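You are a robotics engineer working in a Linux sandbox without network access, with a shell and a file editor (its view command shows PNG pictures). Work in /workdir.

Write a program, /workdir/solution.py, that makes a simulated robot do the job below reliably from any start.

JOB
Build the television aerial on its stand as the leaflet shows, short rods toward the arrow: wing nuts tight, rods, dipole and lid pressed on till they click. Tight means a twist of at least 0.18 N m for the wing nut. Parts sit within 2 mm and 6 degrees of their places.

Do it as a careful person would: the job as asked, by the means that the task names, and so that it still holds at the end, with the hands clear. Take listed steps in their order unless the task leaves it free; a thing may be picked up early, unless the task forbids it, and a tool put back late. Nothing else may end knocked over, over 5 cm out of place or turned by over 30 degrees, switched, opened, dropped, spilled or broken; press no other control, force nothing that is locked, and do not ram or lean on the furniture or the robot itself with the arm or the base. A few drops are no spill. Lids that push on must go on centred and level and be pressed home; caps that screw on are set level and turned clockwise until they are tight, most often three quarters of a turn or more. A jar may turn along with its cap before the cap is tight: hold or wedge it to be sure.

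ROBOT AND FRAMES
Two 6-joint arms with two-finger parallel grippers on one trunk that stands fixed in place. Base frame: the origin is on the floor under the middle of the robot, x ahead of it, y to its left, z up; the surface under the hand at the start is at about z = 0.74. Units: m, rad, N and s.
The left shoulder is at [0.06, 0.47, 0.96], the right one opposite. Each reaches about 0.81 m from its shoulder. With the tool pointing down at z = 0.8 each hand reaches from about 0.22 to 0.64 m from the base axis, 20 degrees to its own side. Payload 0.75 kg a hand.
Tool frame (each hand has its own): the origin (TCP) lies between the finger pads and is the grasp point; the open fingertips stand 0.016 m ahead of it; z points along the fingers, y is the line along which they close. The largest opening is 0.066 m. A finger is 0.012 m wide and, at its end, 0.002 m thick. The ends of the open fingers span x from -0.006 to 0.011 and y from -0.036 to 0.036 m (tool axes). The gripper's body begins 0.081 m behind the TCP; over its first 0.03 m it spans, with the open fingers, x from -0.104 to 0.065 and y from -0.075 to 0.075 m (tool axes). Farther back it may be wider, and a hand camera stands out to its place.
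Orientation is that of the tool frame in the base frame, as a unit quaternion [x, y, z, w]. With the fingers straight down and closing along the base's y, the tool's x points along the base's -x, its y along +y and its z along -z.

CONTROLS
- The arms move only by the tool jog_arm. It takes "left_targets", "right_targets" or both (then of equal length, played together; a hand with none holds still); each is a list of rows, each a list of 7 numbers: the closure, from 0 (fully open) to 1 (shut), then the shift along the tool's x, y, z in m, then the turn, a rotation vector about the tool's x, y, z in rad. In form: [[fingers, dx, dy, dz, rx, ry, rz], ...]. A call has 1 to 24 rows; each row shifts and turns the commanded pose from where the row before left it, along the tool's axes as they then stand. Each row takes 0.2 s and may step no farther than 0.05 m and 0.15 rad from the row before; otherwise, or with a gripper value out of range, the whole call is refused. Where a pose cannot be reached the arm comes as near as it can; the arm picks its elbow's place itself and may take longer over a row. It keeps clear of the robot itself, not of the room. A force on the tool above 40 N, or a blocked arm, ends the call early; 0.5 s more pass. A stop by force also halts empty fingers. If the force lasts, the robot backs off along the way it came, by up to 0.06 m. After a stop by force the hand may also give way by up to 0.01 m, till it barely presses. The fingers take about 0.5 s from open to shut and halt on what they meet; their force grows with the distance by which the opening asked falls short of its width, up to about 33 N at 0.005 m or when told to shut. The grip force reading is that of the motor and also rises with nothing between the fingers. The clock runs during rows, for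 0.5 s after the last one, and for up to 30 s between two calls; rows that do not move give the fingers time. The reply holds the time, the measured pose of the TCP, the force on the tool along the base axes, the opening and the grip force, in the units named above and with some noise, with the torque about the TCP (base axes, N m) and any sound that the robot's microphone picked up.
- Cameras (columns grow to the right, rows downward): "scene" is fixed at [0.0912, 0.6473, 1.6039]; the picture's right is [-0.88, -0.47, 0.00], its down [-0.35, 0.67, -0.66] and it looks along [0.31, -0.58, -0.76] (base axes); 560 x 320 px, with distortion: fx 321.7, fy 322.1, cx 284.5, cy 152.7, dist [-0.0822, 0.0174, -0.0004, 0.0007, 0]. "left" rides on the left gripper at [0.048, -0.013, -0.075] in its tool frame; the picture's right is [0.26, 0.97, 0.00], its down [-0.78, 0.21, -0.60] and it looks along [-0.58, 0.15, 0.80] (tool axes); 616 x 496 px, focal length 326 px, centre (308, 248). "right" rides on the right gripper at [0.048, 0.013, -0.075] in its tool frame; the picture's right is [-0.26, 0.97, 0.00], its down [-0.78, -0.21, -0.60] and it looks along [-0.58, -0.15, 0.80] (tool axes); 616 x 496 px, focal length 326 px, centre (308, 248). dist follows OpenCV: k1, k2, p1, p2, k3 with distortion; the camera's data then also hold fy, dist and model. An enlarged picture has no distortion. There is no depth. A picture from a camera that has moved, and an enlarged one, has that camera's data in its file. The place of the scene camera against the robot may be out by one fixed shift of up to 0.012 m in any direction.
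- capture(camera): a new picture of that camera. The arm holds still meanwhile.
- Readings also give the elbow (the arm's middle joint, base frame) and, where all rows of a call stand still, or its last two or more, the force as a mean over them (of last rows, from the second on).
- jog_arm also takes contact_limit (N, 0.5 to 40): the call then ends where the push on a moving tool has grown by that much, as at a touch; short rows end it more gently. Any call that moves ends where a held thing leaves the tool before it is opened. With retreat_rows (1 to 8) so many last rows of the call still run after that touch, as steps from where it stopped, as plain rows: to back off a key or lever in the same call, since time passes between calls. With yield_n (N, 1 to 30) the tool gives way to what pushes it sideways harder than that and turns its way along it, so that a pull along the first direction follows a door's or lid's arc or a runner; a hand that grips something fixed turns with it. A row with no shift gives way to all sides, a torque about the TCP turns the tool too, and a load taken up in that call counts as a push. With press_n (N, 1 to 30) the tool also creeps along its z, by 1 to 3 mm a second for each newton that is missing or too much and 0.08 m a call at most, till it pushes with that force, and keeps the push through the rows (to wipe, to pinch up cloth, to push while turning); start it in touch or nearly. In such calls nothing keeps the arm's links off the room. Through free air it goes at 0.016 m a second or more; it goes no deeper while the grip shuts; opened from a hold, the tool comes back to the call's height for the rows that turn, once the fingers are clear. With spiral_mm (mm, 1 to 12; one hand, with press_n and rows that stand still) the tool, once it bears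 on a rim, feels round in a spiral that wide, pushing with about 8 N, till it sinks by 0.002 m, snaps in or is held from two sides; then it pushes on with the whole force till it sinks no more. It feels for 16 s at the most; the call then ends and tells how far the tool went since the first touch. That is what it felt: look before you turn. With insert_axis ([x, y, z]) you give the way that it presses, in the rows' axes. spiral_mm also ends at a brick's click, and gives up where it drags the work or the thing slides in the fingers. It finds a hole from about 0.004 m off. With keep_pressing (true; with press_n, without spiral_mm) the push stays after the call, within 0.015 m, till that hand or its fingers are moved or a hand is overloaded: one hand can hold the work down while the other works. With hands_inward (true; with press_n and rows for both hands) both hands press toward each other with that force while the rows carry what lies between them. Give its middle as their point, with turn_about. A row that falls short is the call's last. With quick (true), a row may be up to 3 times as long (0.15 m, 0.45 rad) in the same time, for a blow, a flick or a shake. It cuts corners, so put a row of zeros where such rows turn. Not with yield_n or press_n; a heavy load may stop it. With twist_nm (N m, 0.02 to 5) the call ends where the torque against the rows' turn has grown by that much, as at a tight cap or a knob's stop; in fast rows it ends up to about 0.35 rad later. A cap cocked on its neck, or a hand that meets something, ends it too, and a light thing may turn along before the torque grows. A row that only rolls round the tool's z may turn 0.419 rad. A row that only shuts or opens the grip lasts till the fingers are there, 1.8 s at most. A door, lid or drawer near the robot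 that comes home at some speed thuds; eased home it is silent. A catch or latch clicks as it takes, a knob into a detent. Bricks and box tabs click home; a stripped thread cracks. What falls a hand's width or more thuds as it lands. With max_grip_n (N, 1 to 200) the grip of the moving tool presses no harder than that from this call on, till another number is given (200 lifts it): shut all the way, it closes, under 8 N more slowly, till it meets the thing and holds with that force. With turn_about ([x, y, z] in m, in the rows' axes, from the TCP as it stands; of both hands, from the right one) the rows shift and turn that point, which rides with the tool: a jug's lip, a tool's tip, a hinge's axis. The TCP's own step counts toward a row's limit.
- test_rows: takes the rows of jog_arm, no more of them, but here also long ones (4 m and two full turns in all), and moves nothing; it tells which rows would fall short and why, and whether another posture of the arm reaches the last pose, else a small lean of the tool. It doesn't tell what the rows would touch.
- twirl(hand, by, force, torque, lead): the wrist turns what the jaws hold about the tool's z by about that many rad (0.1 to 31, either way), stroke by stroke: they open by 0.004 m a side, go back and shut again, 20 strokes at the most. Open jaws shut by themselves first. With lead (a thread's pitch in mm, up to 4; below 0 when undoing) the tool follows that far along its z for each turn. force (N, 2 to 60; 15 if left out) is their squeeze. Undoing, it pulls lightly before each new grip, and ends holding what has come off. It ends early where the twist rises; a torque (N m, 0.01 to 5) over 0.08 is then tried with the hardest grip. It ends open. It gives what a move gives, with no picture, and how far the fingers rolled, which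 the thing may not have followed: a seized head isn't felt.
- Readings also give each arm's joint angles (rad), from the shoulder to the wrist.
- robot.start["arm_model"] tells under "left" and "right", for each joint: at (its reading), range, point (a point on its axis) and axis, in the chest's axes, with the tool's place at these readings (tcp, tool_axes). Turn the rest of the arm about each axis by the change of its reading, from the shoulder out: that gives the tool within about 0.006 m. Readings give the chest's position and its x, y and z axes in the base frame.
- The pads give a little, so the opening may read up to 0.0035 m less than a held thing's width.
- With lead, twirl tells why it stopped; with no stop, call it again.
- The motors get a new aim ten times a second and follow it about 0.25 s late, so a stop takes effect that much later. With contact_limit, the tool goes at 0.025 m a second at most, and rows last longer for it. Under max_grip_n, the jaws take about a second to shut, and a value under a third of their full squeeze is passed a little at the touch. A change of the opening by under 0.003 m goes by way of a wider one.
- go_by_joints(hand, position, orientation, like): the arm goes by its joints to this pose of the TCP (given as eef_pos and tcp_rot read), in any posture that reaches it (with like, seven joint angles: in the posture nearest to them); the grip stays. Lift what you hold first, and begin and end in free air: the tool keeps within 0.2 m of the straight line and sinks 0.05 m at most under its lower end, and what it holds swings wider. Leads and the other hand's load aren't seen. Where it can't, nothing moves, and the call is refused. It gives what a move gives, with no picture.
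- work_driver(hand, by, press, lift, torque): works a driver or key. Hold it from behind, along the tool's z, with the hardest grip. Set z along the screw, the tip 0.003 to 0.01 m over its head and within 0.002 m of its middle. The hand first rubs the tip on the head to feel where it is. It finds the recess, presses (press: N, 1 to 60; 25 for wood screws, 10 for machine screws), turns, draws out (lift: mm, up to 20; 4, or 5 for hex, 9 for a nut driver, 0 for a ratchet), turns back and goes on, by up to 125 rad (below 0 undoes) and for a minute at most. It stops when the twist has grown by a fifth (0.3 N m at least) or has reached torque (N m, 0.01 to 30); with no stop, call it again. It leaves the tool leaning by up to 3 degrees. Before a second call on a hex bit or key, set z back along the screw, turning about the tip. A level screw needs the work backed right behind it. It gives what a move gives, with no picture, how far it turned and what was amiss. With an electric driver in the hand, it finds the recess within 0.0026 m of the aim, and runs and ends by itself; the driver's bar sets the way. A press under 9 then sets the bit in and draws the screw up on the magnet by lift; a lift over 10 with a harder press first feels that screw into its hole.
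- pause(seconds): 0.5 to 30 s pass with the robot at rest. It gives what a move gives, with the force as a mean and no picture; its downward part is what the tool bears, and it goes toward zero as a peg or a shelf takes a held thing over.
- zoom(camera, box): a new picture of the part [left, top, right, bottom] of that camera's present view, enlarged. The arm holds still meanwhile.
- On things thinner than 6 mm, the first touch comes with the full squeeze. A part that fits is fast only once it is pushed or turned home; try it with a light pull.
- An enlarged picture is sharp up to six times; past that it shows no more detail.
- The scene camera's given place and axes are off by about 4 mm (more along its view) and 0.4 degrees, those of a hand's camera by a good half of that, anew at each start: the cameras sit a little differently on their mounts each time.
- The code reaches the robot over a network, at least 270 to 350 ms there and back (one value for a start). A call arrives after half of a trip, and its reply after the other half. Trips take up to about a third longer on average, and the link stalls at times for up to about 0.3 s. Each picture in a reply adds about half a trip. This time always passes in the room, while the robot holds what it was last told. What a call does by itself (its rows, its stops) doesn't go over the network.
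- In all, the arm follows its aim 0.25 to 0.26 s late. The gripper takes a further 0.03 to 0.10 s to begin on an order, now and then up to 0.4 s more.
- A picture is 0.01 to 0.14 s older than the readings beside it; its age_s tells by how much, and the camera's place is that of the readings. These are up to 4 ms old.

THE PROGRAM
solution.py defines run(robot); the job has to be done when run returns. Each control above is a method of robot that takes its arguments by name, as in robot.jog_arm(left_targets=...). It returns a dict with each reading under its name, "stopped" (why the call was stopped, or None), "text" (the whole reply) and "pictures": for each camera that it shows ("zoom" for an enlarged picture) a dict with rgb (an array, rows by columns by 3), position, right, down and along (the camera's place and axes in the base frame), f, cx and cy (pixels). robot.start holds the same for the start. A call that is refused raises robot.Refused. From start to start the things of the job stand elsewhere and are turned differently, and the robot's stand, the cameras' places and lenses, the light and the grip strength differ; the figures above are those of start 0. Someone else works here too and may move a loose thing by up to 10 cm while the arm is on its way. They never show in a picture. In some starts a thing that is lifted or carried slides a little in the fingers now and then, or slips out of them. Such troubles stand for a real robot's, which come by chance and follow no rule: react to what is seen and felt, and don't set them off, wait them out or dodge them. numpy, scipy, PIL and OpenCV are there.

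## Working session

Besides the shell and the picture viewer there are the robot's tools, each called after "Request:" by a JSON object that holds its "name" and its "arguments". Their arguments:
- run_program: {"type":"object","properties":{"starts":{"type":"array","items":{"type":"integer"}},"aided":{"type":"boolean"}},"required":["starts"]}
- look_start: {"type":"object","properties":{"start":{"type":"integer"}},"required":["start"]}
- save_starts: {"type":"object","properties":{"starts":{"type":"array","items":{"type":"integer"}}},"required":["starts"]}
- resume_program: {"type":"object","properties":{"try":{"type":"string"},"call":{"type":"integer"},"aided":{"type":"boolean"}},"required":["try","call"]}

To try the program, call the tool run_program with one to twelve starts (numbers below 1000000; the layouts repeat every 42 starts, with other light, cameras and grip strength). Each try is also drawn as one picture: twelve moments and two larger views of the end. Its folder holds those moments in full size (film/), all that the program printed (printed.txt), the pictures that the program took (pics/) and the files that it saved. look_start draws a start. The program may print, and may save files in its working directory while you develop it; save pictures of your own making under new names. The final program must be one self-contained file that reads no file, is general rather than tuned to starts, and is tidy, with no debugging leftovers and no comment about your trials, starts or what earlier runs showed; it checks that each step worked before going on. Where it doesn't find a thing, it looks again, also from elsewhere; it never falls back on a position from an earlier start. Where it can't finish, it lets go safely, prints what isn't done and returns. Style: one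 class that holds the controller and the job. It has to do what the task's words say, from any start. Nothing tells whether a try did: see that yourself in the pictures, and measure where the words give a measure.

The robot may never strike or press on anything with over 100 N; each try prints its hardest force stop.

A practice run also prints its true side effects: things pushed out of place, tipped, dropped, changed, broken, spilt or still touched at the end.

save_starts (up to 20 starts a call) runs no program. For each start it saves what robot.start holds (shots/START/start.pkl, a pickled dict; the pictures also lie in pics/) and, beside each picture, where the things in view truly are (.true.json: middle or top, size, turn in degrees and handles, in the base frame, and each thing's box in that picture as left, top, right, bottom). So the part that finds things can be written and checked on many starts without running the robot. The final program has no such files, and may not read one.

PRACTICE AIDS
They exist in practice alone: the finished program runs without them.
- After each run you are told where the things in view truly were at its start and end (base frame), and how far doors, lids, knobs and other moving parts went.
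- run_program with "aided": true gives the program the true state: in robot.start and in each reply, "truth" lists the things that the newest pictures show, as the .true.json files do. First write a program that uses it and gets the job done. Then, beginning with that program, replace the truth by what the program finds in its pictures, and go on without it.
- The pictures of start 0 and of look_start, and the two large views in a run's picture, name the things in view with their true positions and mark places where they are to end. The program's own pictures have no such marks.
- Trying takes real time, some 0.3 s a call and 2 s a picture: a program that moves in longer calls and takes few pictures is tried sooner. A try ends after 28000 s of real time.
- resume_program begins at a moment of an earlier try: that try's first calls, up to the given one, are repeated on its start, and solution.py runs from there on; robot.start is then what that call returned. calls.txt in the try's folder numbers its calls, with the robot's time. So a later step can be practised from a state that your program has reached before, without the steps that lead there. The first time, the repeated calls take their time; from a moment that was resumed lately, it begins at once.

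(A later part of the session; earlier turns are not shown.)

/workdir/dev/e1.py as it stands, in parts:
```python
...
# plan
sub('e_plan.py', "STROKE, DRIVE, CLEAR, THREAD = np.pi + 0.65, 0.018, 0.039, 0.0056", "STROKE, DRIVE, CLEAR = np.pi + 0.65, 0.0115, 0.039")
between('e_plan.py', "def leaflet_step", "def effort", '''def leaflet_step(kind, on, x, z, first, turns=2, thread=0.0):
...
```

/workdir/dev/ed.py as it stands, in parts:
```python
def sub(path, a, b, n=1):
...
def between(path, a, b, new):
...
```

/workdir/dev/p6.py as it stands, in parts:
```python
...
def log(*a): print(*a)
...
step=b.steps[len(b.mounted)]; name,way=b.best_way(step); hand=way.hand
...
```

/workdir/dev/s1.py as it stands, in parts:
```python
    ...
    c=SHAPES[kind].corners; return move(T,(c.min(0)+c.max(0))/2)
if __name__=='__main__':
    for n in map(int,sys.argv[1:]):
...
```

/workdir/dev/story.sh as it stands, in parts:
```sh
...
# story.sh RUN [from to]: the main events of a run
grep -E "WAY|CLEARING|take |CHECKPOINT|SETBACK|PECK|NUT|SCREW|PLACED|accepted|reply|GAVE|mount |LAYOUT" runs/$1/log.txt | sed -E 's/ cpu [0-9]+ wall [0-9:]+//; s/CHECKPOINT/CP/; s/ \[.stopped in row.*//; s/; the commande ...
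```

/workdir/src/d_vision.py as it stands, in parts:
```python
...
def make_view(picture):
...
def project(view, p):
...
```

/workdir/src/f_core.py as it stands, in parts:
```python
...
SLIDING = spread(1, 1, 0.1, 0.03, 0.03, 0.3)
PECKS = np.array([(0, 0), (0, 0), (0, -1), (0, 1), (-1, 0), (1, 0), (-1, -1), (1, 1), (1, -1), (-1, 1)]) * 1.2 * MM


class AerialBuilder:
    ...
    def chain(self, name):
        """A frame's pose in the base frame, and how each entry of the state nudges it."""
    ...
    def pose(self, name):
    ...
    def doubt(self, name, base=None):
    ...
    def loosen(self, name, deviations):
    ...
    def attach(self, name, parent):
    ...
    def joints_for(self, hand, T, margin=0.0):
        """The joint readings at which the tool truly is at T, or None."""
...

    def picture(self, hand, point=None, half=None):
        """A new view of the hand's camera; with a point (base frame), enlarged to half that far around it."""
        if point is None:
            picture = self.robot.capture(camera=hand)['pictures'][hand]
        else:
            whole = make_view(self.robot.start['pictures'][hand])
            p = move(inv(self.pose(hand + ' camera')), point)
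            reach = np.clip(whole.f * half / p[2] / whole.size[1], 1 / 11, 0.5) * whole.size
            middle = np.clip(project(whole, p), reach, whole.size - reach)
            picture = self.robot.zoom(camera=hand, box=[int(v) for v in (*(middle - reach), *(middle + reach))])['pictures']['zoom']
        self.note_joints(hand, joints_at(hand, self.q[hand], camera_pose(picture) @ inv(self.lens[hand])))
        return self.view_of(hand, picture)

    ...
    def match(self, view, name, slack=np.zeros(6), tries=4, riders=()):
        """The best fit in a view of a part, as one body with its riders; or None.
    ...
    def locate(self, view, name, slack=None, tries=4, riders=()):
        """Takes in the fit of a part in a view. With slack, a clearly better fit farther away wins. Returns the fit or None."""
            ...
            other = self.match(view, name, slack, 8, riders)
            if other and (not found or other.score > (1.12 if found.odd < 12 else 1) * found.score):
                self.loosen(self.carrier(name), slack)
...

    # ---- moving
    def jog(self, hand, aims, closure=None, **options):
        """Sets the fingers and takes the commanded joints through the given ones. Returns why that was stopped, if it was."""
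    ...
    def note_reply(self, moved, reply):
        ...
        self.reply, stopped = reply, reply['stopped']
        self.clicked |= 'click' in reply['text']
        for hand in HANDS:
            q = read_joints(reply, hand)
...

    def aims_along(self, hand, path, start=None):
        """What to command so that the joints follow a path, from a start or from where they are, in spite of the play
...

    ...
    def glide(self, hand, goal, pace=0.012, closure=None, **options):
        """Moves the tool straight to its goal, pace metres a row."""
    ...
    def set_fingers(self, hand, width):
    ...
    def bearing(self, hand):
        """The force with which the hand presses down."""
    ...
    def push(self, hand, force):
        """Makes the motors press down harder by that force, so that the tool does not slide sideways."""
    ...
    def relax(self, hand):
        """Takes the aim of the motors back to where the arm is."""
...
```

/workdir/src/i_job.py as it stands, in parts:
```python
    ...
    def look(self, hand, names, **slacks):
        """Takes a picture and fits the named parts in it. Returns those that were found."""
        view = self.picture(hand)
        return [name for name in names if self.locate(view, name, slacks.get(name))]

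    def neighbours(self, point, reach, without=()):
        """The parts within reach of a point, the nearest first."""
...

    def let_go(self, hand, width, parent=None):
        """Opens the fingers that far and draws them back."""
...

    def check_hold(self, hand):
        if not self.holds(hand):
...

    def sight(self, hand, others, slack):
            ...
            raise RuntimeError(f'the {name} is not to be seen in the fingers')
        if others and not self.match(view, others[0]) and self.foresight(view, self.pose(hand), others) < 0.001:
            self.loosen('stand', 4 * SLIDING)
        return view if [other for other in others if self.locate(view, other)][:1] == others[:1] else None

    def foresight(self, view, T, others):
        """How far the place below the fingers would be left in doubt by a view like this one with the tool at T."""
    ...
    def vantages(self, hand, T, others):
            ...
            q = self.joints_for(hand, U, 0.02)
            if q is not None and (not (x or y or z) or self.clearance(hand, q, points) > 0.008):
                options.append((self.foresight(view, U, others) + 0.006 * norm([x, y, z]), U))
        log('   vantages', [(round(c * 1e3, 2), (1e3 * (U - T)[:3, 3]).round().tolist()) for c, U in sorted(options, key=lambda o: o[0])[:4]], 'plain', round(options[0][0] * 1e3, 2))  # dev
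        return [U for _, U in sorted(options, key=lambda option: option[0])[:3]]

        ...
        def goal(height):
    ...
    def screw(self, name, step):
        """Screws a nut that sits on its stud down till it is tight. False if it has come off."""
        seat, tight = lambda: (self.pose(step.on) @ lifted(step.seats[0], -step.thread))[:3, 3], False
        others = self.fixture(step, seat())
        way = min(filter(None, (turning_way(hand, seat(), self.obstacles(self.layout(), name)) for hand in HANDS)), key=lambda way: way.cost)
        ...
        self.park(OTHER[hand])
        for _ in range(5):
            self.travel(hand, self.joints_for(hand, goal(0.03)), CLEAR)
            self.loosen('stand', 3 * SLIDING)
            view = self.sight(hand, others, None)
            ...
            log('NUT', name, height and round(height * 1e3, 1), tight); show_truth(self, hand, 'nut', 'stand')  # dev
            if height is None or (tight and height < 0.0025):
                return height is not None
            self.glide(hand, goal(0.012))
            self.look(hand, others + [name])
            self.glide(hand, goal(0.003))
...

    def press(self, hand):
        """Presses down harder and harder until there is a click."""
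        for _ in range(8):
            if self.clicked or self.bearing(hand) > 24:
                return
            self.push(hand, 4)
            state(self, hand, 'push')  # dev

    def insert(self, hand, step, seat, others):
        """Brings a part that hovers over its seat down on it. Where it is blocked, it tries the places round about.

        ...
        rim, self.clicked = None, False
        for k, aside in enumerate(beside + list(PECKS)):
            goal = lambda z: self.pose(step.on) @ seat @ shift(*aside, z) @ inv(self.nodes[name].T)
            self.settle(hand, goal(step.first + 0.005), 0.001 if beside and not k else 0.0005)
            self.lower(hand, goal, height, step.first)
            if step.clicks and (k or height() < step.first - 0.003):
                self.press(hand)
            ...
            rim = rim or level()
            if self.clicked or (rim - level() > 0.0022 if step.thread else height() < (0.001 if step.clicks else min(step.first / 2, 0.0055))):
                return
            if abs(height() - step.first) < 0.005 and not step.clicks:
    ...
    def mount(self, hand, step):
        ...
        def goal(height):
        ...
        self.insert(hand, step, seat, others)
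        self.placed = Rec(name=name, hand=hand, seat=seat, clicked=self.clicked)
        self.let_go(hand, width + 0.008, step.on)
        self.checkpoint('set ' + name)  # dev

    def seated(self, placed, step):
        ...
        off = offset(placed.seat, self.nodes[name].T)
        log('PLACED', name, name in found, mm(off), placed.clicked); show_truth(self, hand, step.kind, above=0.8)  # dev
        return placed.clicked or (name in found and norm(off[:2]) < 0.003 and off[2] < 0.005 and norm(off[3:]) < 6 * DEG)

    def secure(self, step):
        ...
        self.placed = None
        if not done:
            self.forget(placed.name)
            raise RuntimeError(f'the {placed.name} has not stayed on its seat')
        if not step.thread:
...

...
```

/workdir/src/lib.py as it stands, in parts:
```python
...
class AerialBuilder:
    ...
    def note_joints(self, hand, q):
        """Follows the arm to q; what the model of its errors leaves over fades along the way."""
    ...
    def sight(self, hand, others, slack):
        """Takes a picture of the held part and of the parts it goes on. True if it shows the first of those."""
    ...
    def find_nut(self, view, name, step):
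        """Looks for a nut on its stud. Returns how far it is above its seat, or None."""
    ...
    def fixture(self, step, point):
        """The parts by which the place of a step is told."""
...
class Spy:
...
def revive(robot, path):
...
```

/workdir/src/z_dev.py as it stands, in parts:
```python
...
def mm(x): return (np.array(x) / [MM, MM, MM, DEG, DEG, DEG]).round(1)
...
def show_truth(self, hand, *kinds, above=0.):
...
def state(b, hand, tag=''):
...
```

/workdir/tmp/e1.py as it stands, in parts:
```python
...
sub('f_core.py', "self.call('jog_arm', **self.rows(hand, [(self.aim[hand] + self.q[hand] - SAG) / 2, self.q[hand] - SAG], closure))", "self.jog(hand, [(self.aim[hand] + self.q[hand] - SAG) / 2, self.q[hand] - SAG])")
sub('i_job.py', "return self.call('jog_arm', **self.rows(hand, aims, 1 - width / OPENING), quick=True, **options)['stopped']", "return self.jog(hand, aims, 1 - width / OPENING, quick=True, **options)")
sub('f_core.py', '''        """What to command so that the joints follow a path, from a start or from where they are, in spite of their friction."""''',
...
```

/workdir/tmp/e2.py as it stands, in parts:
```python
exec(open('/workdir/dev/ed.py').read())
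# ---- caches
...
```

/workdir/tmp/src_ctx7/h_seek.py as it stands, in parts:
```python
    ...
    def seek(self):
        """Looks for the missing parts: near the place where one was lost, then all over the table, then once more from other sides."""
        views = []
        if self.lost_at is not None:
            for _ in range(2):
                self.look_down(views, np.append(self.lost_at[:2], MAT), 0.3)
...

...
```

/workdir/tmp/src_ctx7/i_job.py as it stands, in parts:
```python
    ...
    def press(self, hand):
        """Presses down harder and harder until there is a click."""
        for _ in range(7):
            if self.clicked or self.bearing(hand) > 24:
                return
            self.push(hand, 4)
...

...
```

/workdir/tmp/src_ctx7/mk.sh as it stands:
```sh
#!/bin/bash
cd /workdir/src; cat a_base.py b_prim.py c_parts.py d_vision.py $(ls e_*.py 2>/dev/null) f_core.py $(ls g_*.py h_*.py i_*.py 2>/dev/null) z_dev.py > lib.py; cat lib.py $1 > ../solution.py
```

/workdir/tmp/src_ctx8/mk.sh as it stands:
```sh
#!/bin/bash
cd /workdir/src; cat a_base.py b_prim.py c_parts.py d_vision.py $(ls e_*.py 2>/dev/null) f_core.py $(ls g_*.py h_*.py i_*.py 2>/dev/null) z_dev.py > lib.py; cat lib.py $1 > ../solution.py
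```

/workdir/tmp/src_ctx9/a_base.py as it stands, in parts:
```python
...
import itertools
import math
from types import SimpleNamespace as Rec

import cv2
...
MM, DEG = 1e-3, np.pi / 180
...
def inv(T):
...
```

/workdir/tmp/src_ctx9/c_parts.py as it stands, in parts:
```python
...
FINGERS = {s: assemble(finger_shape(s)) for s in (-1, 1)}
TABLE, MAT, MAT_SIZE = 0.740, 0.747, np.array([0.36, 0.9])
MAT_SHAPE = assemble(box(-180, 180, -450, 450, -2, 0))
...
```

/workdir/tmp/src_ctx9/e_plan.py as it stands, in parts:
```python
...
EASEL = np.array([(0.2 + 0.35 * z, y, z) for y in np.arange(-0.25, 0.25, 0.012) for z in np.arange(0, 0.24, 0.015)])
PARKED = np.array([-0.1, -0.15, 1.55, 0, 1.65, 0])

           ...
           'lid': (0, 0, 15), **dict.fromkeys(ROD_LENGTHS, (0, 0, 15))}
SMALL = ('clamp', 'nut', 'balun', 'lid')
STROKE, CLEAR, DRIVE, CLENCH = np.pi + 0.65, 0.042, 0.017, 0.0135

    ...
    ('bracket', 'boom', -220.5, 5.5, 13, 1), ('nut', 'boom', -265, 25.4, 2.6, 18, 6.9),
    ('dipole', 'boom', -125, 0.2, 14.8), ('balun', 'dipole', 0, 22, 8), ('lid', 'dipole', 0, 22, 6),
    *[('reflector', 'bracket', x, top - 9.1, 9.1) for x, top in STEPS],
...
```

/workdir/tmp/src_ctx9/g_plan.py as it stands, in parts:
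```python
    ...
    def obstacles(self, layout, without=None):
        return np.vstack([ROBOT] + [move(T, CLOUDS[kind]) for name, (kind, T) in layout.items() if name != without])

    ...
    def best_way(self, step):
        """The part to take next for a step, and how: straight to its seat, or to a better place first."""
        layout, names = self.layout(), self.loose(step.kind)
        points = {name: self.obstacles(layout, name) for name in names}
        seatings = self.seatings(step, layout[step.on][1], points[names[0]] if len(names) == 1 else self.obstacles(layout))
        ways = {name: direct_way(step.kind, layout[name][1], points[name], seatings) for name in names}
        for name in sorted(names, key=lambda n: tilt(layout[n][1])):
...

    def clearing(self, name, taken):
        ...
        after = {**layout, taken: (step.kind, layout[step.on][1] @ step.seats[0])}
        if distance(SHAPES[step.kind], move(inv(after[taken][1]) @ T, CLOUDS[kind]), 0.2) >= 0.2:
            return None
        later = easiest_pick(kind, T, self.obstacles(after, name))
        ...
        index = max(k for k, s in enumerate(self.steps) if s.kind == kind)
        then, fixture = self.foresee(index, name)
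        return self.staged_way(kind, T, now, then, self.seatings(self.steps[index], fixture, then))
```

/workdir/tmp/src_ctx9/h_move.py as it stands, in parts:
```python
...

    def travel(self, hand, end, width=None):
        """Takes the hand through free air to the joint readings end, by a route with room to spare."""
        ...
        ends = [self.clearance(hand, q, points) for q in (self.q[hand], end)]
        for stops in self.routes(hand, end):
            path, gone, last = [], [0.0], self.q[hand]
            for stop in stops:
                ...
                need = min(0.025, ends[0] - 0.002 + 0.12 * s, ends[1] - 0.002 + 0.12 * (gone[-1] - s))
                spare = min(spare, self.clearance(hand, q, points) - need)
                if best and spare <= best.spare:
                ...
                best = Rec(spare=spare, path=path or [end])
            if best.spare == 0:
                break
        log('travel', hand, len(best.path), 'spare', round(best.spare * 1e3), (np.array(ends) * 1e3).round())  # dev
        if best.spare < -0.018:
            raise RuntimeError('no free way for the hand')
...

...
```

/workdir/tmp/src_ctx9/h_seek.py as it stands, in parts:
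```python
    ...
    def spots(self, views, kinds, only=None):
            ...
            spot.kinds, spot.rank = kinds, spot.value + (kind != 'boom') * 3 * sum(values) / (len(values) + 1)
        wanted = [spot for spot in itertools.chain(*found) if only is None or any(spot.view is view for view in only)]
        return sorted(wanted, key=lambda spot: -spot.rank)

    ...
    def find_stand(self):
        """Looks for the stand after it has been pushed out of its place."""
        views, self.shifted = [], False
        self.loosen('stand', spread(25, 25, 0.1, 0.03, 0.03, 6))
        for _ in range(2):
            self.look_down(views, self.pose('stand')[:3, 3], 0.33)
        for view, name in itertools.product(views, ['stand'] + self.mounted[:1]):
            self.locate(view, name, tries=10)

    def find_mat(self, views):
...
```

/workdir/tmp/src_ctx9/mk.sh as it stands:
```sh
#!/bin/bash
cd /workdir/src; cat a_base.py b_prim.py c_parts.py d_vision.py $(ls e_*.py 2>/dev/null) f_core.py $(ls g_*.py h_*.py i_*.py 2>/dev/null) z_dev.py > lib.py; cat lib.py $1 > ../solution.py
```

```bash
cd /workdir; cp -r src tmp/src_ctx10; cat > tmp/e3.py <<'EOF'
exec(open('/workdir/dev/ed.py').read())
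# sounds
sub('f_core.py', """        self.clicked |= 'click' in reply['text']
""", """        self.listen(reply)
""")
sub('f_core.py', """    def aims_along(self""", """    def listen(self, reply):
        \"\"\"Notes the sounds of a part that clicks on or pops off.\"\"\"
        for sound in re.findall('snap|click|pop', reply['text'].partition('heard')[2].partition('\\n')[0]):
            self.clicked = sound != 'pop'

    def aims_along(self""")
sub('f_core.py', """        if point is None:
            picture = self.robot.capture(camera=hand)['pictures'][hand]
        else:
            whole = make_view(self.robot.start['pictures'][hand])
            p = move(inv(self.pose(hand + ' camera')), point)
            reach = np.clip(whole.f * half / p[2] / whole.size[1], 1 / 11, 0.5) * whole.size
            middle = np.clip(project(whole, p), reach, whole.size - reach)
            picture = self.robot.zoom(camera=hand, box=[int(v) for v in (*(middle - reach), *(middle + reach))])['pictures']['zoom']
""", """        reply = self.robot.capture(camera=hand)
        picture = reply['pictures'][hand]
        self.listen(reply)
""")
sub('f_core.py', """    def picture(self, hand, point=None, half=None):
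        \"\"\"A new view of the hand's camera; with a point (base frame), enlarged to half that far around it.\"\"\"
""", """    def picture(self, hand):
        \"\"\"A new view of the hand's camera.\"\"\"
""")
sub('a_base.py', "import math\n", "import math\nimport re\n")
sub('f_core.py', """    # ---- moving
""", """    def locate_work(self, view, slack=5 * SLIDING):
        \"\"\"Takes in the fit of the stand with all that is mounted on it, as it may have been pushed a little.\"\"\"
        first, *riders = self.mounted + ['stand']
        return self.locate(view, first, slack, riders=riders)

    # ---- moving
""")
sub('f_core.py', "if other and (not found or other.score > (1.12 if found.odd < 12 else 1) * found.score):",
    "if other and other.score > (0.35 * bool(riders) if not found else (1.12 if found.odd < 12 else 1) * found.score):")
sub('i_job.py', """        view = self.picture(hand)
        return [name""", """        view = self.picture(hand)
        if set(names) & {'stand', *self.mounted}:
            self.locate_work(view)
        return [name""")
sub('i_job.py', """        if others and not self.match(view, others[0]) and self.foresight(view, self.pose(hand), others) < 0.001:
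            self.loosen('stand', 4 * SLIDING)
""", """        if others:
            self.locate_work(view)
""")
sub('h_seek.py', """        for view, name in itertools.product(views, ['stand'] + self.mounted[:1]):
            self.locate(view, name, tries=10)
""", """        if not [view for view in views if self.locate_work(view, spread(25, 25, 0.1, 0.03, 0.03, 6))]:
            raise RuntimeError('the stand is not to be found')
        self.shifted = False
""")
sub('h_seek.py', """        views, self.shifted = [], False
        self.loosen('stand', spread(25, 25, 0.1, 0.03, 0.03, 6))
""", """        views = []
        self.loosen('stand', 8 * SLIDING)
""")
# letting go
between('i_job.py', "    def let_go(", "    def check_hold", '''    def let_go(self, hand, width, parent=None, pressing=False):
        """Opens the fingers that far and draws them back. What must not be pulled at is let go while the hand still presses."""
        name = self.load(hand)
        if not pressing:
            self.relax(hand)
        self.attach(name, parent)
        self.loosen(name, spread(1, 1, 1.5, 2, 2, 2))
        self.set_fingers(hand, min(width, OPENING))
        if pressing:
            self.relax(hand)
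        self.glide(hand, backed(self.pose(hand), 0.04))

''')
between('i_job.py', "    def press(", "    def insert", '''    def press(self, hand):
        """Presses down harder and harder until there has been a click, and the part is home."""
        for _ in range(9):
            if self.bearing(hand) > (12 if self.clicked else 25):
                return
            self.push(hand, 4)
            state(self, hand, 'push')  # dev

''')
sub('i_job.py', "if step.clicks and (k or height() < step.first - 0.003):", "if step.clicks and (k or self.clicked or height() < step.first - 0.003):")
sub('i_job.py', """            if self.clicked or (rim - level() > 0.0022 if step.thread else height() < (0.001 if step.clicks else min(step.first / 2, 0.0055))):
""", """            if self.clicked if step.clicks else rim - level() > 0.0022 if step.thread else height() < min(step.first / 2, 0.0055):
""")
sub('i_job.py', "        for k, aside in enumerate(beside + list(PECKS)):\n", "        for k, aside in enumerate(beside + list(PECKS if step.kind not in STRADDLING else PECKS_ALONG)):\n")
sub('f_core.py', "PECKS = np.array([(0, 0), (0, 0), (0, -1), (0, 1), (-1, 0), (1, 0), (-1, -1), (1, 1), (1, -1), (-1, 1)]) * 1.2 * MM\n",
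    "PECKS = np.array([(0, 0), (0, 0), (0, -1), (0, 1), (-1, 0), (1, 0), (-1, -1), (1, 1), (1, -1), (-1, 1)]) * 1.2 * MM\n"
    "PECKS_ALONG = np.array([(0, 0), (0, 0), (-1, 0), (1, 0), (0, -1), (0, 1), (-2, 0), (2, 0)]) * 1.2 * MM\n")
sub('e_plan.py', "SMALL = ('clamp', 'nut', 'balun', 'lid')\n", "SMALL, STRADDLING = ('clamp', 'nut', 'balun', 'lid'), ('dipole', *ROD_LENGTHS)\n")
sub('e_plan.py', "('dipole', 'boom', -125, 0.2, 14.8)", "('dipole', 'boom', -125, 5.2, 9.8)")
sub('i_job.py', """        self.placed = Rec(name=name, hand=hand, seat=seat, clicked=self.clicked)
        self.let_go(hand, width + 0.008, step.on)
""", """        self.placed = Rec(name=name, hand=hand, seat=seat)
        rooms = {gap: hand_room(self.pose(hand), width + gap, self.obstacles(self.layout(), name)) for gap in (0.018, 0.013, 0.008)}
        self.let_go(hand, width + next(gap for gap in rooms if rooms[gap] > min(rooms[0.008] - 0.0005, 0.003)), step.on, step.clicks)
""")
sub('i_job.py', """        log('PLACED', name, name in found, mm(off), placed.clicked); show_truth(self, hand, step.kind, above=0.8)  # dev
        return placed.clicked or (name in found and norm(off[:2]) < 0.003 and off[2] < 0.005 and norm(off[3:]) < 6 * DEG)
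""", """        log('PLACED', name, name in found, mm(off), self.clicked); show_truth(self, hand, step.kind, above=0.8)  # dev
        if name not in found and not self.clicked:
            self.forget(name)
        return self.clicked if step.clicks else name in found and norm(off[:2]) < 0.003 and off[2] < 0.005 and norm(off[3:]) < 6 * DEG
""")
sub('i_job.py', """        if not done:
            self.forget(placed.name)
""", """        if not done:
            self.attach(placed.name, None)
""")
sub('i_job.py', """        for _ in range(5):
            self.travel(hand, self.joints_for(hand, goal(0.03)), CLEAR)
""", """        for _ in range(7):
            self.travel(hand, self.joints_for(hand, backed(rolled(middle(), (0, 1.3, -1.3)[misses]), 0.03)), CLEAR)
""")
sub('i_job.py', """            if height is None or (tight and height < 0.0025):
                return height is not None
            self.glide(hand, goal(0.012))
""", """            misses = misses + 1 if height is None else 0
            if misses > 2 and not tight:
                self.forget(name)
            if misses > 2 or (tight and not misses and height < 0.0035):
                return tight
            if misses:
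                continue
            self.glide(hand, goal(0.012))
""")
sub('i_job.py', """        seat, tight = lambda: (self.pose(step.on) @ lifted(step.seats[0], -step.thread))[:3, 3], False
""", """        seat, tight, misses = lambda: (self.pose(step.on) @ lifted(step.seats[0], -step.thread))[:3, 3], False, 0
""")
# a part that is left on its seat comes first
sub('g_plan.py', """        layout, names = self.layout(), self.loose(step.kind)
""", """        layout, names = self.layout(), self.loose(step.kind)
        seat = (layout[step.on][1] @ step.seats[0])[:3, 3]
        names = [name for name in names if norm(layout[name][1][:3, 3] - seat) < 0.02] or names
""")
sub('g_plan.py', """        then, fixture""", """        then, fixture""")
sub('g_plan.py', "        if distance(SHAPES[step.kind], move(inv(after[taken][1]) @ T, CLOUDS[kind]), 0.2) >= 0.2:\n",
    "        if distance(SHAPES[step.kind], move(inv(after[taken][1]) @ T, CLOUDS[kind]), 0.2) >= 0.2 or all(s.kind != kind for s in self.steps):  # dev\n            return None  # dev\n"
    "        if distance(SHAPES[step.kind], move(inv(after[taken][1]) @ T, CLOUDS[kind]), 0.2) >= 0.2:\n")
# the wall
sub('e_plan.py', "PARKED = ", "WALL = np.array([(x, -0.785, z) for x in np.arange(-0.3, 0.45, 0.02) for z in np.arange(0, 0.5, 0.02)])\nPARKED = ")
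sub('g_plan.py', """        return np.vstack([ROBOT] + [move""", """        wall = move(self.pose('mat'), WALL) + [0, 1.5 * self.doubt('mat')[1], 0]
        return np.vstack([ROBOT, wall] + [move""")
sub('h_seek.py', """        wanted = [spot for spot in itertools.chain(*found) if only is None or any(spot.view is view for view in only)]
""", """        wanted = [spot for spot in itertools.chain(*found) if (only is None or any(spot.view is view for view in only))
                  and (np.abs(move(inv(self.pose('mat')), spot.place)[:2]) < WORK_AREA).all()]
""")
sub('c_parts.py', "TABLE, MAT, MAT_SIZE = 0.740, 0.747, np.array([0.36, 0.9])", "TABLE, MAT, MAT_SIZE, WORK_AREA = 0.740, 0.747, np.array([0.36, 0.9]), np.array([0.33, 0.72])")
# vantages and routes
sub('i_job.py', """            if q is not None and (not (x or y or z) or self.clearance(hand, q, points) > 0.008):
                options.append((self.foresight(view, U, others) + 0.006 * norm([x, y, z]), U))
""", """            column = [q] + [self.joints_for(hand, lifted(U, height)) for height in (0.03, 0.06)]
            if q is not None and (not (x or y or z) or all(self.clearance(hand, c, points) > 0.008 for c in column if c is not None)):
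                options.append((self.foresight(view, U, others) + 0.006 * norm([x, y, z]), U))
""")
sub('h_move.py', """    def travel(self""", """        for shifts, height in zip(DETOURS, itertools.cycle((0.92, 0.98, 1.04))):
            first, last = shift(*shifts[0]) @ S, shift(*shifts[1]) @ E
            stops = [self.joints_for(hand, first), self.above(hand, first, height), self.above(hand, last, height), self.joints_for(hand, last)]
            yield [q for q in stops if q is not None] + [end]

    def travel(self""")
sub('h_move.py', "+ [end]\n\n        for shifts", "+ [end]\n        for shifts")
sub('f_core.py', "PECKS = ", "DETOURS = np.random.default_rng(0).uniform((-0.06, -0.06, 0), (0.06, 0.06, 0.03), (60, 2, 3))\nPECKS = ")
sub('h_move.py', "        for stops in self.routes(hand, end):\n", "        for tried, stops in enumerate(self.routes(hand, end)):\n")
sub('h_move.py', "spare = min(spare, self.clearance(hand, q, points) - need)", "spare = min(spare, (self.clearance(hand, q, points) - need) / (0.6 * abs(need) + 0.003))")
sub('h_move.py', "            if best.spare == 0:\n", "            if best.spare >= (0 if tried < 25 else -0.5):\n")
sub('h_move.py', "round(best.spare * 1e3)", "round(best.spare, 1), tried")
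sub('h_move.py', "if best.spare < -0.018:", "if best.spare < -1:")
EOF
python3 tmp/e3.py && ./src/mk.sh t12.py && python3 -c "
import sys; sys.path.insert(0,'src'); import lib" && grep -n "picture(hand," src/[fghi]_*.py; cat dev/p6.py; sed -n 1,12p runs/035_start3/trace.txt | cut -c1-200; ls runs/035_start3/pics | sed -n 1,30p | tr '\n' ' '; cat runs/035_start3/pics/000_left.json
```

```text
import sys, os
os.chdir('/workdir/tmp')
exec(open('/workdir/src/lib.py').read())
def log(*a): print(*a)
class R: Refused=Exception; start=None
b=revive(R, '/workdir/runs/035_start13/state/0418_done nut 1.pkl')
step=b.steps[len(b.mounted)]; name,way=b.best_way(step); hand=way.hand
b.q[hand]=b.joints_for(hand,lifted(b.pose(name)@way.G,0.008)); b.add(name,hand,inv(way.G),spread(1,1,1,1,1,1)); b.reply=dict(b.reply); b.reply[hand+'_gripper_width']=way.grip.width; b.closure[hand]=1
pts=b.obstacles(b.layout(),name); cost,seat=seat_option(hand,way.G,way.grip.width,step,b.pose(step.on),pts)
T=b.vantages(hand,lifted(b.pose(step.on)@seat,step.first+0.025)@way.G,['boom'])[0]
end=b.joints_for(hand,T); points=b.surroundings(hand); print(b.q[hand],end, b.q[OTHER[hand]])
for stops in b.routes(hand,end):
    last=b.q[hand]; out=[]
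    for s in stops:
        out.append([round(b.clearance(hand,last+(s-last)*k/6,points)*1e3) for k in range(1,7)]); last=s
    print([round(b.tool_at(hand,s)[2,3],2) for s in stops],out)
1 jog_arm {'right_targets': 17, 'quick': True} 4.7 [0.3853, -0.5029, 1.1183] [-0.11, -0.154, 0.0, 1.552, 0.016, 1.651, -0.007] [5.0, 0.4, 1.5] [0.07, -0.15, -0.02] 0.0658
2 jog_arm {'left_targets': 10, 'quick': True} 7.6 [0.406, 0.0616, 0.9954] [0.71, 0.583, 0.0, 0.993, 0.436, 1.497, 1.475] [-4.7, 5.0, -1.2] [0.13, 0.09, -0.06] 0.0661
3 capture {'camera': 'left'} None None None None None None
4 jog_arm {'left_targets': 10, 'quick': True} 11.1 [0.5631, 0.11, 0.9967] [0.555, 0.733, 0.0, 0.723, 0.215, 1.302, 2.374] [-4.0, 2.1, 0.4] [0.04, 0.12, -0.04] 0.0661
5 capture {'camera': 'left'} None None None None None None
6 jog_arm {'left_targets': 24, 'quick': True} 17.3 [0.4157, 0.2614, 1.0162] [0.4, -0.038, 0.0, 1.831, 0.325, 1.009, 2.098] [4.3, -2.6, 1.8] [0.07, 0.11, -0.05] 0.0661
7 jog_arm {'left_targets': 5, 'quick': True} 19.1 [0.3681, 0.2932, 0.9998] [0.367, -0.209, 0.0, 2.073, 0.346, 0.946, 2.04] [3.6, -2.4, 1.0] [0.07, 0.12, -0.05] 0.0661
8 capture {'camera': 'left'} None None None None None None
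9 jog_arm {'left_targets': 16, 'quick': True} 23.8 [0.5684, 0.3248, 0.9893] [0.234, 0.33, 0.0, 1.419, 0.14, 0.986, 2.541] [-5.6, 1.1, -1.7] [-0.06, -0.16, 0.02] 0.0661
10 capture {'camera': 'left'} None None None None None None
11 jog_arm {'left_targets': 22, 'quick': True} 29.6 [0.3858, 0.5206, 1.0] [-0.216, -0.339, 0.0, 2.189, 0.134, 0.857, 2.595] [4.6, 0.7, 0.1] [-0.02, 0.12, -0.02] 0.0661
12 capture {'camera': 'left'} None None None None None None
000_left.json 000_left.png 000_right.json 000_right.png 000_scene.json 000_scene.png 004_left.json 004_left.png 006_left.json 006_left.png 010_left.json 010_left.png 013_left.json 013_left.png 016_left.json 016_left.png 018_left.json 018_left.png 024_right.json 024_right.png 026_right.json 026_right.png 031_right.json 031_right.png 034_right.json 034_right.png 037_right.json 037_right.png 039_right.json 039_right.png {"position": [0.239, 0.0399, 1.1195], "right": [-0.2567, 0.9665, 0.0114], "down": [0.7801, 0.2003, 0.5927], "along": [0.5705, 0.1609, -0.8054], "f": 326.1, "cx": 308.0, "cy": 248.0, "age_s": 0.091}
```

```bash
cd /workdir; cat > dev/q1.py <<'EOF'
import sys, os, glob, re as _re
os.chdir('/workdir/tmp')
exec(open('/workdir/src/lib.py').read())
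from PIL import Image
lines=[]
def log(*a): lines.append(' '.join(map(str,a)))
class R: Refused=Exception; start=None
def pics(run):
    caps=[int(l.split()[0]) for l in open(run+'/trace.txt') if l.split()[1]=='capture']
    files=[f for f in sorted(glob.glob(run+'/pics/*.png'), key=lambda f:int(os.path.basename(f).split('_')[0])) if not os.path.basename(f).startswith('000_')]
    return dict(zip(caps,files))
def load(f):
    d=json.load(open(f[:-4]+'.json')); d={k:np.array(v) if isinstance(v,list) else v for k,v in d.items()}; d['rgb']=np.array(Image.open(f).convert('RGB')); return d
if __name__=='__main__':
  for run in sys.argv[1:]:
    run='/workdir/runs/'+run; P=pics(run); states=sorted(glob.glob(run+'/state/*set nut*'))
    for l in open(run+'/log.txt'):
        m=_re.match(r'\[(\d+)\] NUT (nut \d) (\S+) (\S+)',l)
        if not m: continue
        n=int(m[1]); st=[s for s in states if int(os.path.basename(s)[:4])<=n][-1]
        b=revive(R,st); f=P[n]; hand=f.split('_')[-1][:-4]; pic=load(f); name=m[2]; step=b.steps[len(b.mounted)]
        b.robot=Rec(start=b.robot.start, capture=lambda camera: dict(pictures={camera:pic}, text=''))
        b.reply=dict(b.reply); b.reply[hand+'_gripper_width']=CLEAR
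        q=[l for l in open(run+'/trace.txt') if l.startswith(f'{n-1} ')][0]; q=np.delete(eval(_re.findall(r'\[[^\]]*\]',q)[1]),2)
        b.note_joints(hand,q); b.loosen('stand',3*SLIDING); lines.clear(); Spy.count=n
        others=b.fixture(step,(b.pose(step.on)@step.seats[0])[:3,3]); t=time.time()
        view=b.sight(hand,others,None); k=len(lines)
        h=view and b.find_nut(view,name,step)
        print(run[-8:],n,name,'old',m[3],m[4],'new',h and round(h*1e3,1),f'{time.time()-t:.1f}s',' | '.join(_re.sub(r' share.*','',x).strip() for x in lines[:k]+lines[-1:]).replace('score ','').replace('odd ',''))
EOF
python3 dev/q1.py 035_start3 035_start6 035_start8 035_start11 2>&1 | cut -c1-230
```

```text
5_start3 225 nut 1 old 5.6 False new 5.8 1.2s fit boom+ ok 0.50 2.0 | wide boom+ ok 0.50 1.5 | fit boom ok 0.74 0.9 | fit stand ok 0.45 1.9 | fit clamp ok 0.57 12.8 | fit nut 1 ok 0.47 1.6
5_start3 266 nut 1 old -0.0 True new 0.2 0.9s fit boom+ ok 0.49 1.3 | wide boom+ ok 0.49 1.0 | fit boom ok 0.77 0.6 | fit stand ok 0.41 4.5 | fit clamp ok 0.58 10.7 | fit nut 1 ok 0.46 4.6
5_start3 322 nut 2 old 4.6 False new 5.6 1.1s fit boom+ ok 0.56 0.8 | wide boom+ ok 0.57 0.8 | fit boom ok 0.73 0.1 | fit stand ok 0.40 10.8 | fit clamp ok 0.63 7.0 | fit nut 1 none | fit nut 2 ok 0.43 2.4
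5_start3 361 nut 2 old -0.9 True new -0.4 1.2s fit boom+ ok 0.55 0.9 | wide boom+ ok 0.56 0.7 | fit boom ok 0.72 0.2 | fit stand ok 0.37 1.6 | fit clamp ok 0.61 5.3 | fit nut 1 none | fit nut 2 ok 0.45 4.8
5_start3 450 nut 3 old None False new 6.3 0.8s fit boom+ ok 0.49 2.2 | wide boom+ ok 0.50 1.7 | fit boom ok 0.66 0.6 | fit bracket ok 0.55 3.9 | fit nut 3 ok 0.54 1.9
5_start6 193 nut 2 old 6.3 False new 6.2 1.0s fit boom+ ok 0.62 0.8 | wide boom+ ok 0.62 0.3 | fit boom ok 0.72 0.2 | fit stand ok 0.57 1.0 | fit clamp ok 0.62 1.9 | fit nut 2 ok 0.44 3.0
5_start6 235 nut 2 old 1.1 False new 1.2 1.0s fit boom+ ok 0.55 7.0 | wide boom+ ok 0.56 5.6 | fit boom ok 0.73 1.0 | fit stand ok 0.56 21.2 | fit clamp ok 0.63 7.8 | fit nut 2 ok 0.42 3.5
5_start6 251 nut 2 old 0.3 True new -0.1 1.0s fit boom+ ok 0.53 7.7 | wide boom+ ok 0.54 5.5 | fit boom ok 0.71 0.3 | fit stand ok 0.56 23.6 | fit clamp ok 0.60 7.1 | fit nut 2 ok 0.40 6.9
5_start6 296 nut 1 old 7.2 False new 7.0 1.0s fit boom+ ok 0.54 1.1 | wide boom+ ok 0.54 1.1 | fit boom ok 0.70 0.1 | fit stand ok 0.44 11.4 | fit clamp ok 0.61 7.0 | fit nut 2 ok 0.40 0.2 | fit nut 1 ok 0.37 2.7
5_start6 335 nut 1 old 0.6 True new 0.1 0.9s fit boom+ ok 0.55 0.7 | wide boom+ ok 0.55 0.8 | fit boom ok 0.69 0.1 | fit stand ok 0.46 13.8 | fit clamp ok 0.61 8.1 | fit nut 2 ok 0.56 0.1 | fit nut 1 ok 0.41 2.8
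5_start6 427 nut 3 old None False new 6.6 0.8s fit boom+ ok 0.37 1.1 | wide boom+ ok 0.37 0.9 | fit boom ok 0.55 3.6 | fit bracket ok 0.45 10.3 | fit nut 3 ok 0.53 0.8
5_start8 164 nut 3 old 4.6 False new 4.6 0.9s fit boom+ ok 0.60 0.4 | wide boom+ ok 0.60 0.4 | fit boom ok 0.71 0.4 | fit stand ok 0.57 0.8 | fit clamp ok 0.65 2.1 | fit nut 3 ok 0.45 0.6
5_start8 199 nut 3 old 1.5 False new 1.4 0.9s fit boom+ ok 0.56 6.2 | wide boom+ ok 0.56 2.3 | fit boom ok 0.67 0.6 | fit stand ok 0.55 0.2 | fit clamp ok 0.60 2.9 | fit nut 3 ok 0.40 2.2
5_start8 221 nut 3 old None False new 0.1 0.9s fit boom+ ok 0.48 11.2 | wide boom+ ok 0.48 7.2 | fit boom ok 0.69 1.6 | fit stand ok 0.52 21.7 | fit clamp ok 0.62 15.9 | fit nut 3 ok 0.39 1.9
5_start8 308 nut 1 old None False new None 0.8s fit boom+ ok 0.51 1.4 | wide boom+ ok 0.51 1.2 | fit boom ok 0.70 0.2 | fit stand ok 0.53 4.1 | fit clamp ok 0.57 3.8 | fit nut 1 BAD 0.08 2.6
5_start8 421 nut 2 old None False new None 0.9s fit boom+ ok 0.55 0.9 | wide boom+ ok 0.55 0.7 | fit boom ok 0.72 0.1 | fit stand ok 0.53 2.3 | fit clamp ok 0.58 2.2 | fit nut 2 BAD 0.06 2.3
_start11 177 nut 2 old 5.7 False new 5.8 0.9s fit boom+ ok 0.61 0.1 | wide boom+ ok 0.61 0.0 | fit boom ok 0.73 1.1 | fit stand ok 0.63 1.6 | fit clamp ok 0.65 2.3 | fit nut 2 ok 0.38 3.7
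_start11 220 nut 2 old 0.3 True new 0.4 1.0s fit boom+ ok 0.55 0.2 | wide boom+ ok 0.55 0.2 | fit boom ok 0.69 0.4 | fit stand ok 0.62 1.9 | fit clamp ok 0.69 4.1 | fit nut 2 ok 0.47 2.5
_start11 277 nut 1 old 6.6 False new 6.5 1.0s fit boom+ ok 0.60 0.2 | wide boom+ ok 0.61 0.1 | fit boom ok 0.72 0.1 | fit stand ok 0.52 1.9 | fit clamp ok 0.67 1.8 | fit nut 2 ok 0.38 1.3 | fit nut 1 ok 0.44 1.9
_start11 320 nut 1 old 1.0 True new 1.0 0.9s fit boom+ ok 0.61 0.3 | wide boom+ ok 0.61 0.2 | fit boom ok 0.72 0.1 | fit stand ok 0.53 0.8 | fit clamp ok 0.65 1.3 | fit nut 2 ok 0.33 0.4 | fit nut 1 ok 0.45 4.8
_start11 413 nut 3 old 6.4 False new 6.3 0.9s fit boom+ ok 0.48 1.5 | wide boom+ ok 0.48 1.1 | fit boom ok 0.51 1.1 | fit bracket ok 0.50 3.2 | fit nut 3 ok 0.55 1.4
_start11 456 nut 3 old -2.1 False new -0.2 0.8s fit boom+ ok 0.50 7.0 | wide boom+ ok 0.50 2.3 | fit boom ok 0.69 0.6 | fit bracket ok 0.51 2.2 | fit nut 3 ok 0.45 0.6
_start11 473 nut 3 old None True new 0.5 0.9s fit boom+ ok 0.48 7.1 | wide boom+ ok 0.47 2.4 | fit boom ok 0.52 0.7 | fit bracket ok 0.48 2.0 | fit nut 3 ok 0.41 3.2
```

```bash
cd /workdir; cat dev/s1all.sh; cat dev/s1.py | head -40; free -m; ps aux --sort=-rss | head -5 | cut -c1-150
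```

```text
cd /workdir; export OMP_NUM_THREADS=1 OPENBLAS_NUM_THREADS=1; ./src/mk.sh t10.py; python dev/s1.py 0 1 2 6 7 9 > tmp/o1 2>&1 &  python dev/s1.py 10 12 13 14 16 19 > tmp/o2 2>&1; wait; cat tmp/o1 tmp/o2
import sys
exec(open('/workdir/src/lib.py').read())
LOG=[]
def log(*a): LOG.append(' '.join(map(str,a)))
AerialBuilder.trace_fit=lambda *a: None
def load(n):
    d=pickle.load(open(f'/workdir/runs/026_start{n}/survey.pkl','rb')); b=AerialBuilder(Rec(start=d['start'])); T=[]
    for t in [t for s in d['shots'] for t in s['truth']]:
        if t['name'] in KINDS and not any(t['name']==y['name'] and norm(np.subtract(t['centre'],y['centre']))<0.01 for y in T): T.append(t)
    return b,d['shots'],T
def show(b,s):
    b.note_joints(s['hand'],s['q']); b.reply={**b.reply,s['hand']+'_gripper_width':s['width']}
    return b.view_of(s['hand'],dict(rgb=s['rgb'],f=s['f'],cx=s['c'][0]+.5,cy=s['c'][1]+.5))
def centre(kind,T):
    c=SHAPES[kind].corners; return move(T,(c.min(0)+c.max(0))/2)
if __name__=='__main__':
    for n in map(int,sys.argv[1:]):
        b,shots,T=load(n); t0=time.process_time(); LOG.clear()
        views=[b.keep(show(b,s),i) for i,s in enumerate(shots)]; b.find_mat(views); left=b.recognise(views,10); log('LEFT',[(s.place[:2]*1e3).astype(int).tolist() for s in [s for s in left if any(map(b.missing,s.kinds))][:12]]); L=b.layout(); bad=[]; errs=[]
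        for t in T:
            k=KINDS[t['name']]
            d,P=min([(norm(centre(k,P)-t['centre']),P) for kk,P in L.values() if kk==k] or [(9,np.eye(4))],key=lambda x:x[0])
            yaw=abs(wrap(heading(P)-t['yaw']*DEG,np.pi if k not in('boom','stand','bracket') else 2*np.pi))/DEG
            if d>0.02 or (yaw>8 and t['tilt']<30) or abs(tilt(P)/DEG-t['tilt'])>10: bad.append(f"{k} {t['centre'][:2]} t{t['tilt']}: d{d*1e3:.0f} y{yaw:.0f} t{tilt(P)/DEG:.0f}")
            else: errs.append(d*1e3)
        print(n,f'{time.process_time()-t0:.0f}s found',len(L),f'doubt {mm(b.doubt("lid"))[:2]} err {np.mean(errs):.1f} max {np.max(errs):.1f}',bad,[m for k in MARKS for m in b.missing(k)],((b.pose('mat')[:2,3]-b.pose('stand')[:2,3])*1e3).round(),flush=True)
        open(f'/workdir/tmp/s1_{n}.log','w').write('\n'.join(LOG))
        ims=[]
        for v in views: ims.append(overlay(v,[(SHAPES[k],inv(b.pose(v.camera))@P,v.fingers,(0,0,255)) for k,P in L.values()]))
        cv2.imwrite(f'/workdir/tmp/s1_{n}.jpg',np.vstack([np.hstack(ims[i:i+4]) for i in (0,4,8)]))
               total        used        free      shared  buff/cache   available
Mem:            3987         372        3464          13         388        3615
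Swap:              0           0           0
USER       PID %CPU %MEM    VSZ   RSS TTY      STAT START   TIME COMMAND
root         1  0.5  0.3  69664 14872 ?        S<Ll Dec21   3:20 /process_api --firecracker-init --addr 0.0.0.0:2024 --max-ws-buffer-size 32768 --bloc
agent     5006  0.0  0.1   7112  4228 ?        R    03:13   0:00 ps aux --sort=-rss
agent      446  0.0  0.0   6004  3476 ?        Ss   Dec21   0:01 bash /dev/fd/3
```

```bash
cd /workdir; export OMP_NUM_THREADS=1 OPENBLAS_NUM_THREADS=1; cat >> dev/s1.py <<'EOF'
    import resource; print('maxrss MB', resource.getrusage(resource.RUSAGE_SELF).ru_maxrss // 1024)
EOF
time bash dev/s1all.sh | cut -c1-250; ./src/mk.sh t12.py
```

```text
0 46s found 18 doubt [1.9 2.5] err 5.4 max 7.2 ['nut [0.391, 0.447] t90: d273 y31 t0'] ['nut 3'] [-35.   1.]
1 64s found 18 doubt [2.1 2.4] err 5.5 max 8.1 ['reflector [0.44, 0.486] t90: d118 y2 t0'] ['reflector 3'] [-35.  -0.]
2 57s found 19 doubt [1.8 1.8] err 3.4 max 6.4 [] [] [-35.  -0.]
6 51s found 19 doubt [2.2 2.4] err 3.0 max 9.2 ['nut [0.738, 0.305] t0: d5 y8 t1'] [] [-35.   1.]
7 61s found 17 doubt [2.5 2.2] err 8.4 max 12.6 ['nut [0.542, 0.537] t90: d110 y76 t0', 'reflector [0.599, 0.207] t0: d219 y83 t1'] ['reflector 3', 'nut 3'] [-33. -14.]
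9 58s found 17 doubt [2.8 2.2] err 3.1 max 10.8 ['green [0.627, -0.269] t180: d9000 y11 t0'] ['green 1', 'green 2'] [-34.  -0.]
maxrss MB 361
10 43s found 17 doubt [2.  1.9] err 4.3 max 5.8 ['nut [0.286, 0.152] t42: d327 y82 t1', 'nut [0.276, 0.06] t90: d359 y11 t1'] ['nut 2', 'nut 3'] [-35.   0.]
12 75s found 15 doubt [1.9 2.1] err 6.7 max 11.0 ['boom [0.285, 0.062] t0: d9000 y90 t0', 'dipole [0.355, -0.08] t0: d9000 y0 t0', 'reflector [0.481, 0.523] t0: d53 y3 t0', 'red [0.34, -0.261] t0: d196 y1 t1'] ['dipole', 'boom', 'red 2', 'reflector 3
13 55s found 18 doubt [2.1 2.7] err 3.5 max 5.9 ['nut [0.481, 0.584] t14: d241 y68 t0'] ['nut 3'] [-35.   1.]
14 48s found 19 doubt [1.9 2.2] err 3.0 max 7.7 [] [] [-34.   0.]
16 48s found 19 doubt [2.1 1.9] err 5.4 max 8.4 [] [] [-35.   1.]
19 55s found 18 doubt [2.1 2.2] err 2.1 max 3.5 ['clamp [0.295, 0.205] t20: d9000 y81 t0', 'reflector [0.562, 0.511] t0: d3 y3 t10'] ['clamp'] [-35.   0.]
maxrss MB 354
real	6m15.055s
user	11m19.608s
sys	0m1.470s
```

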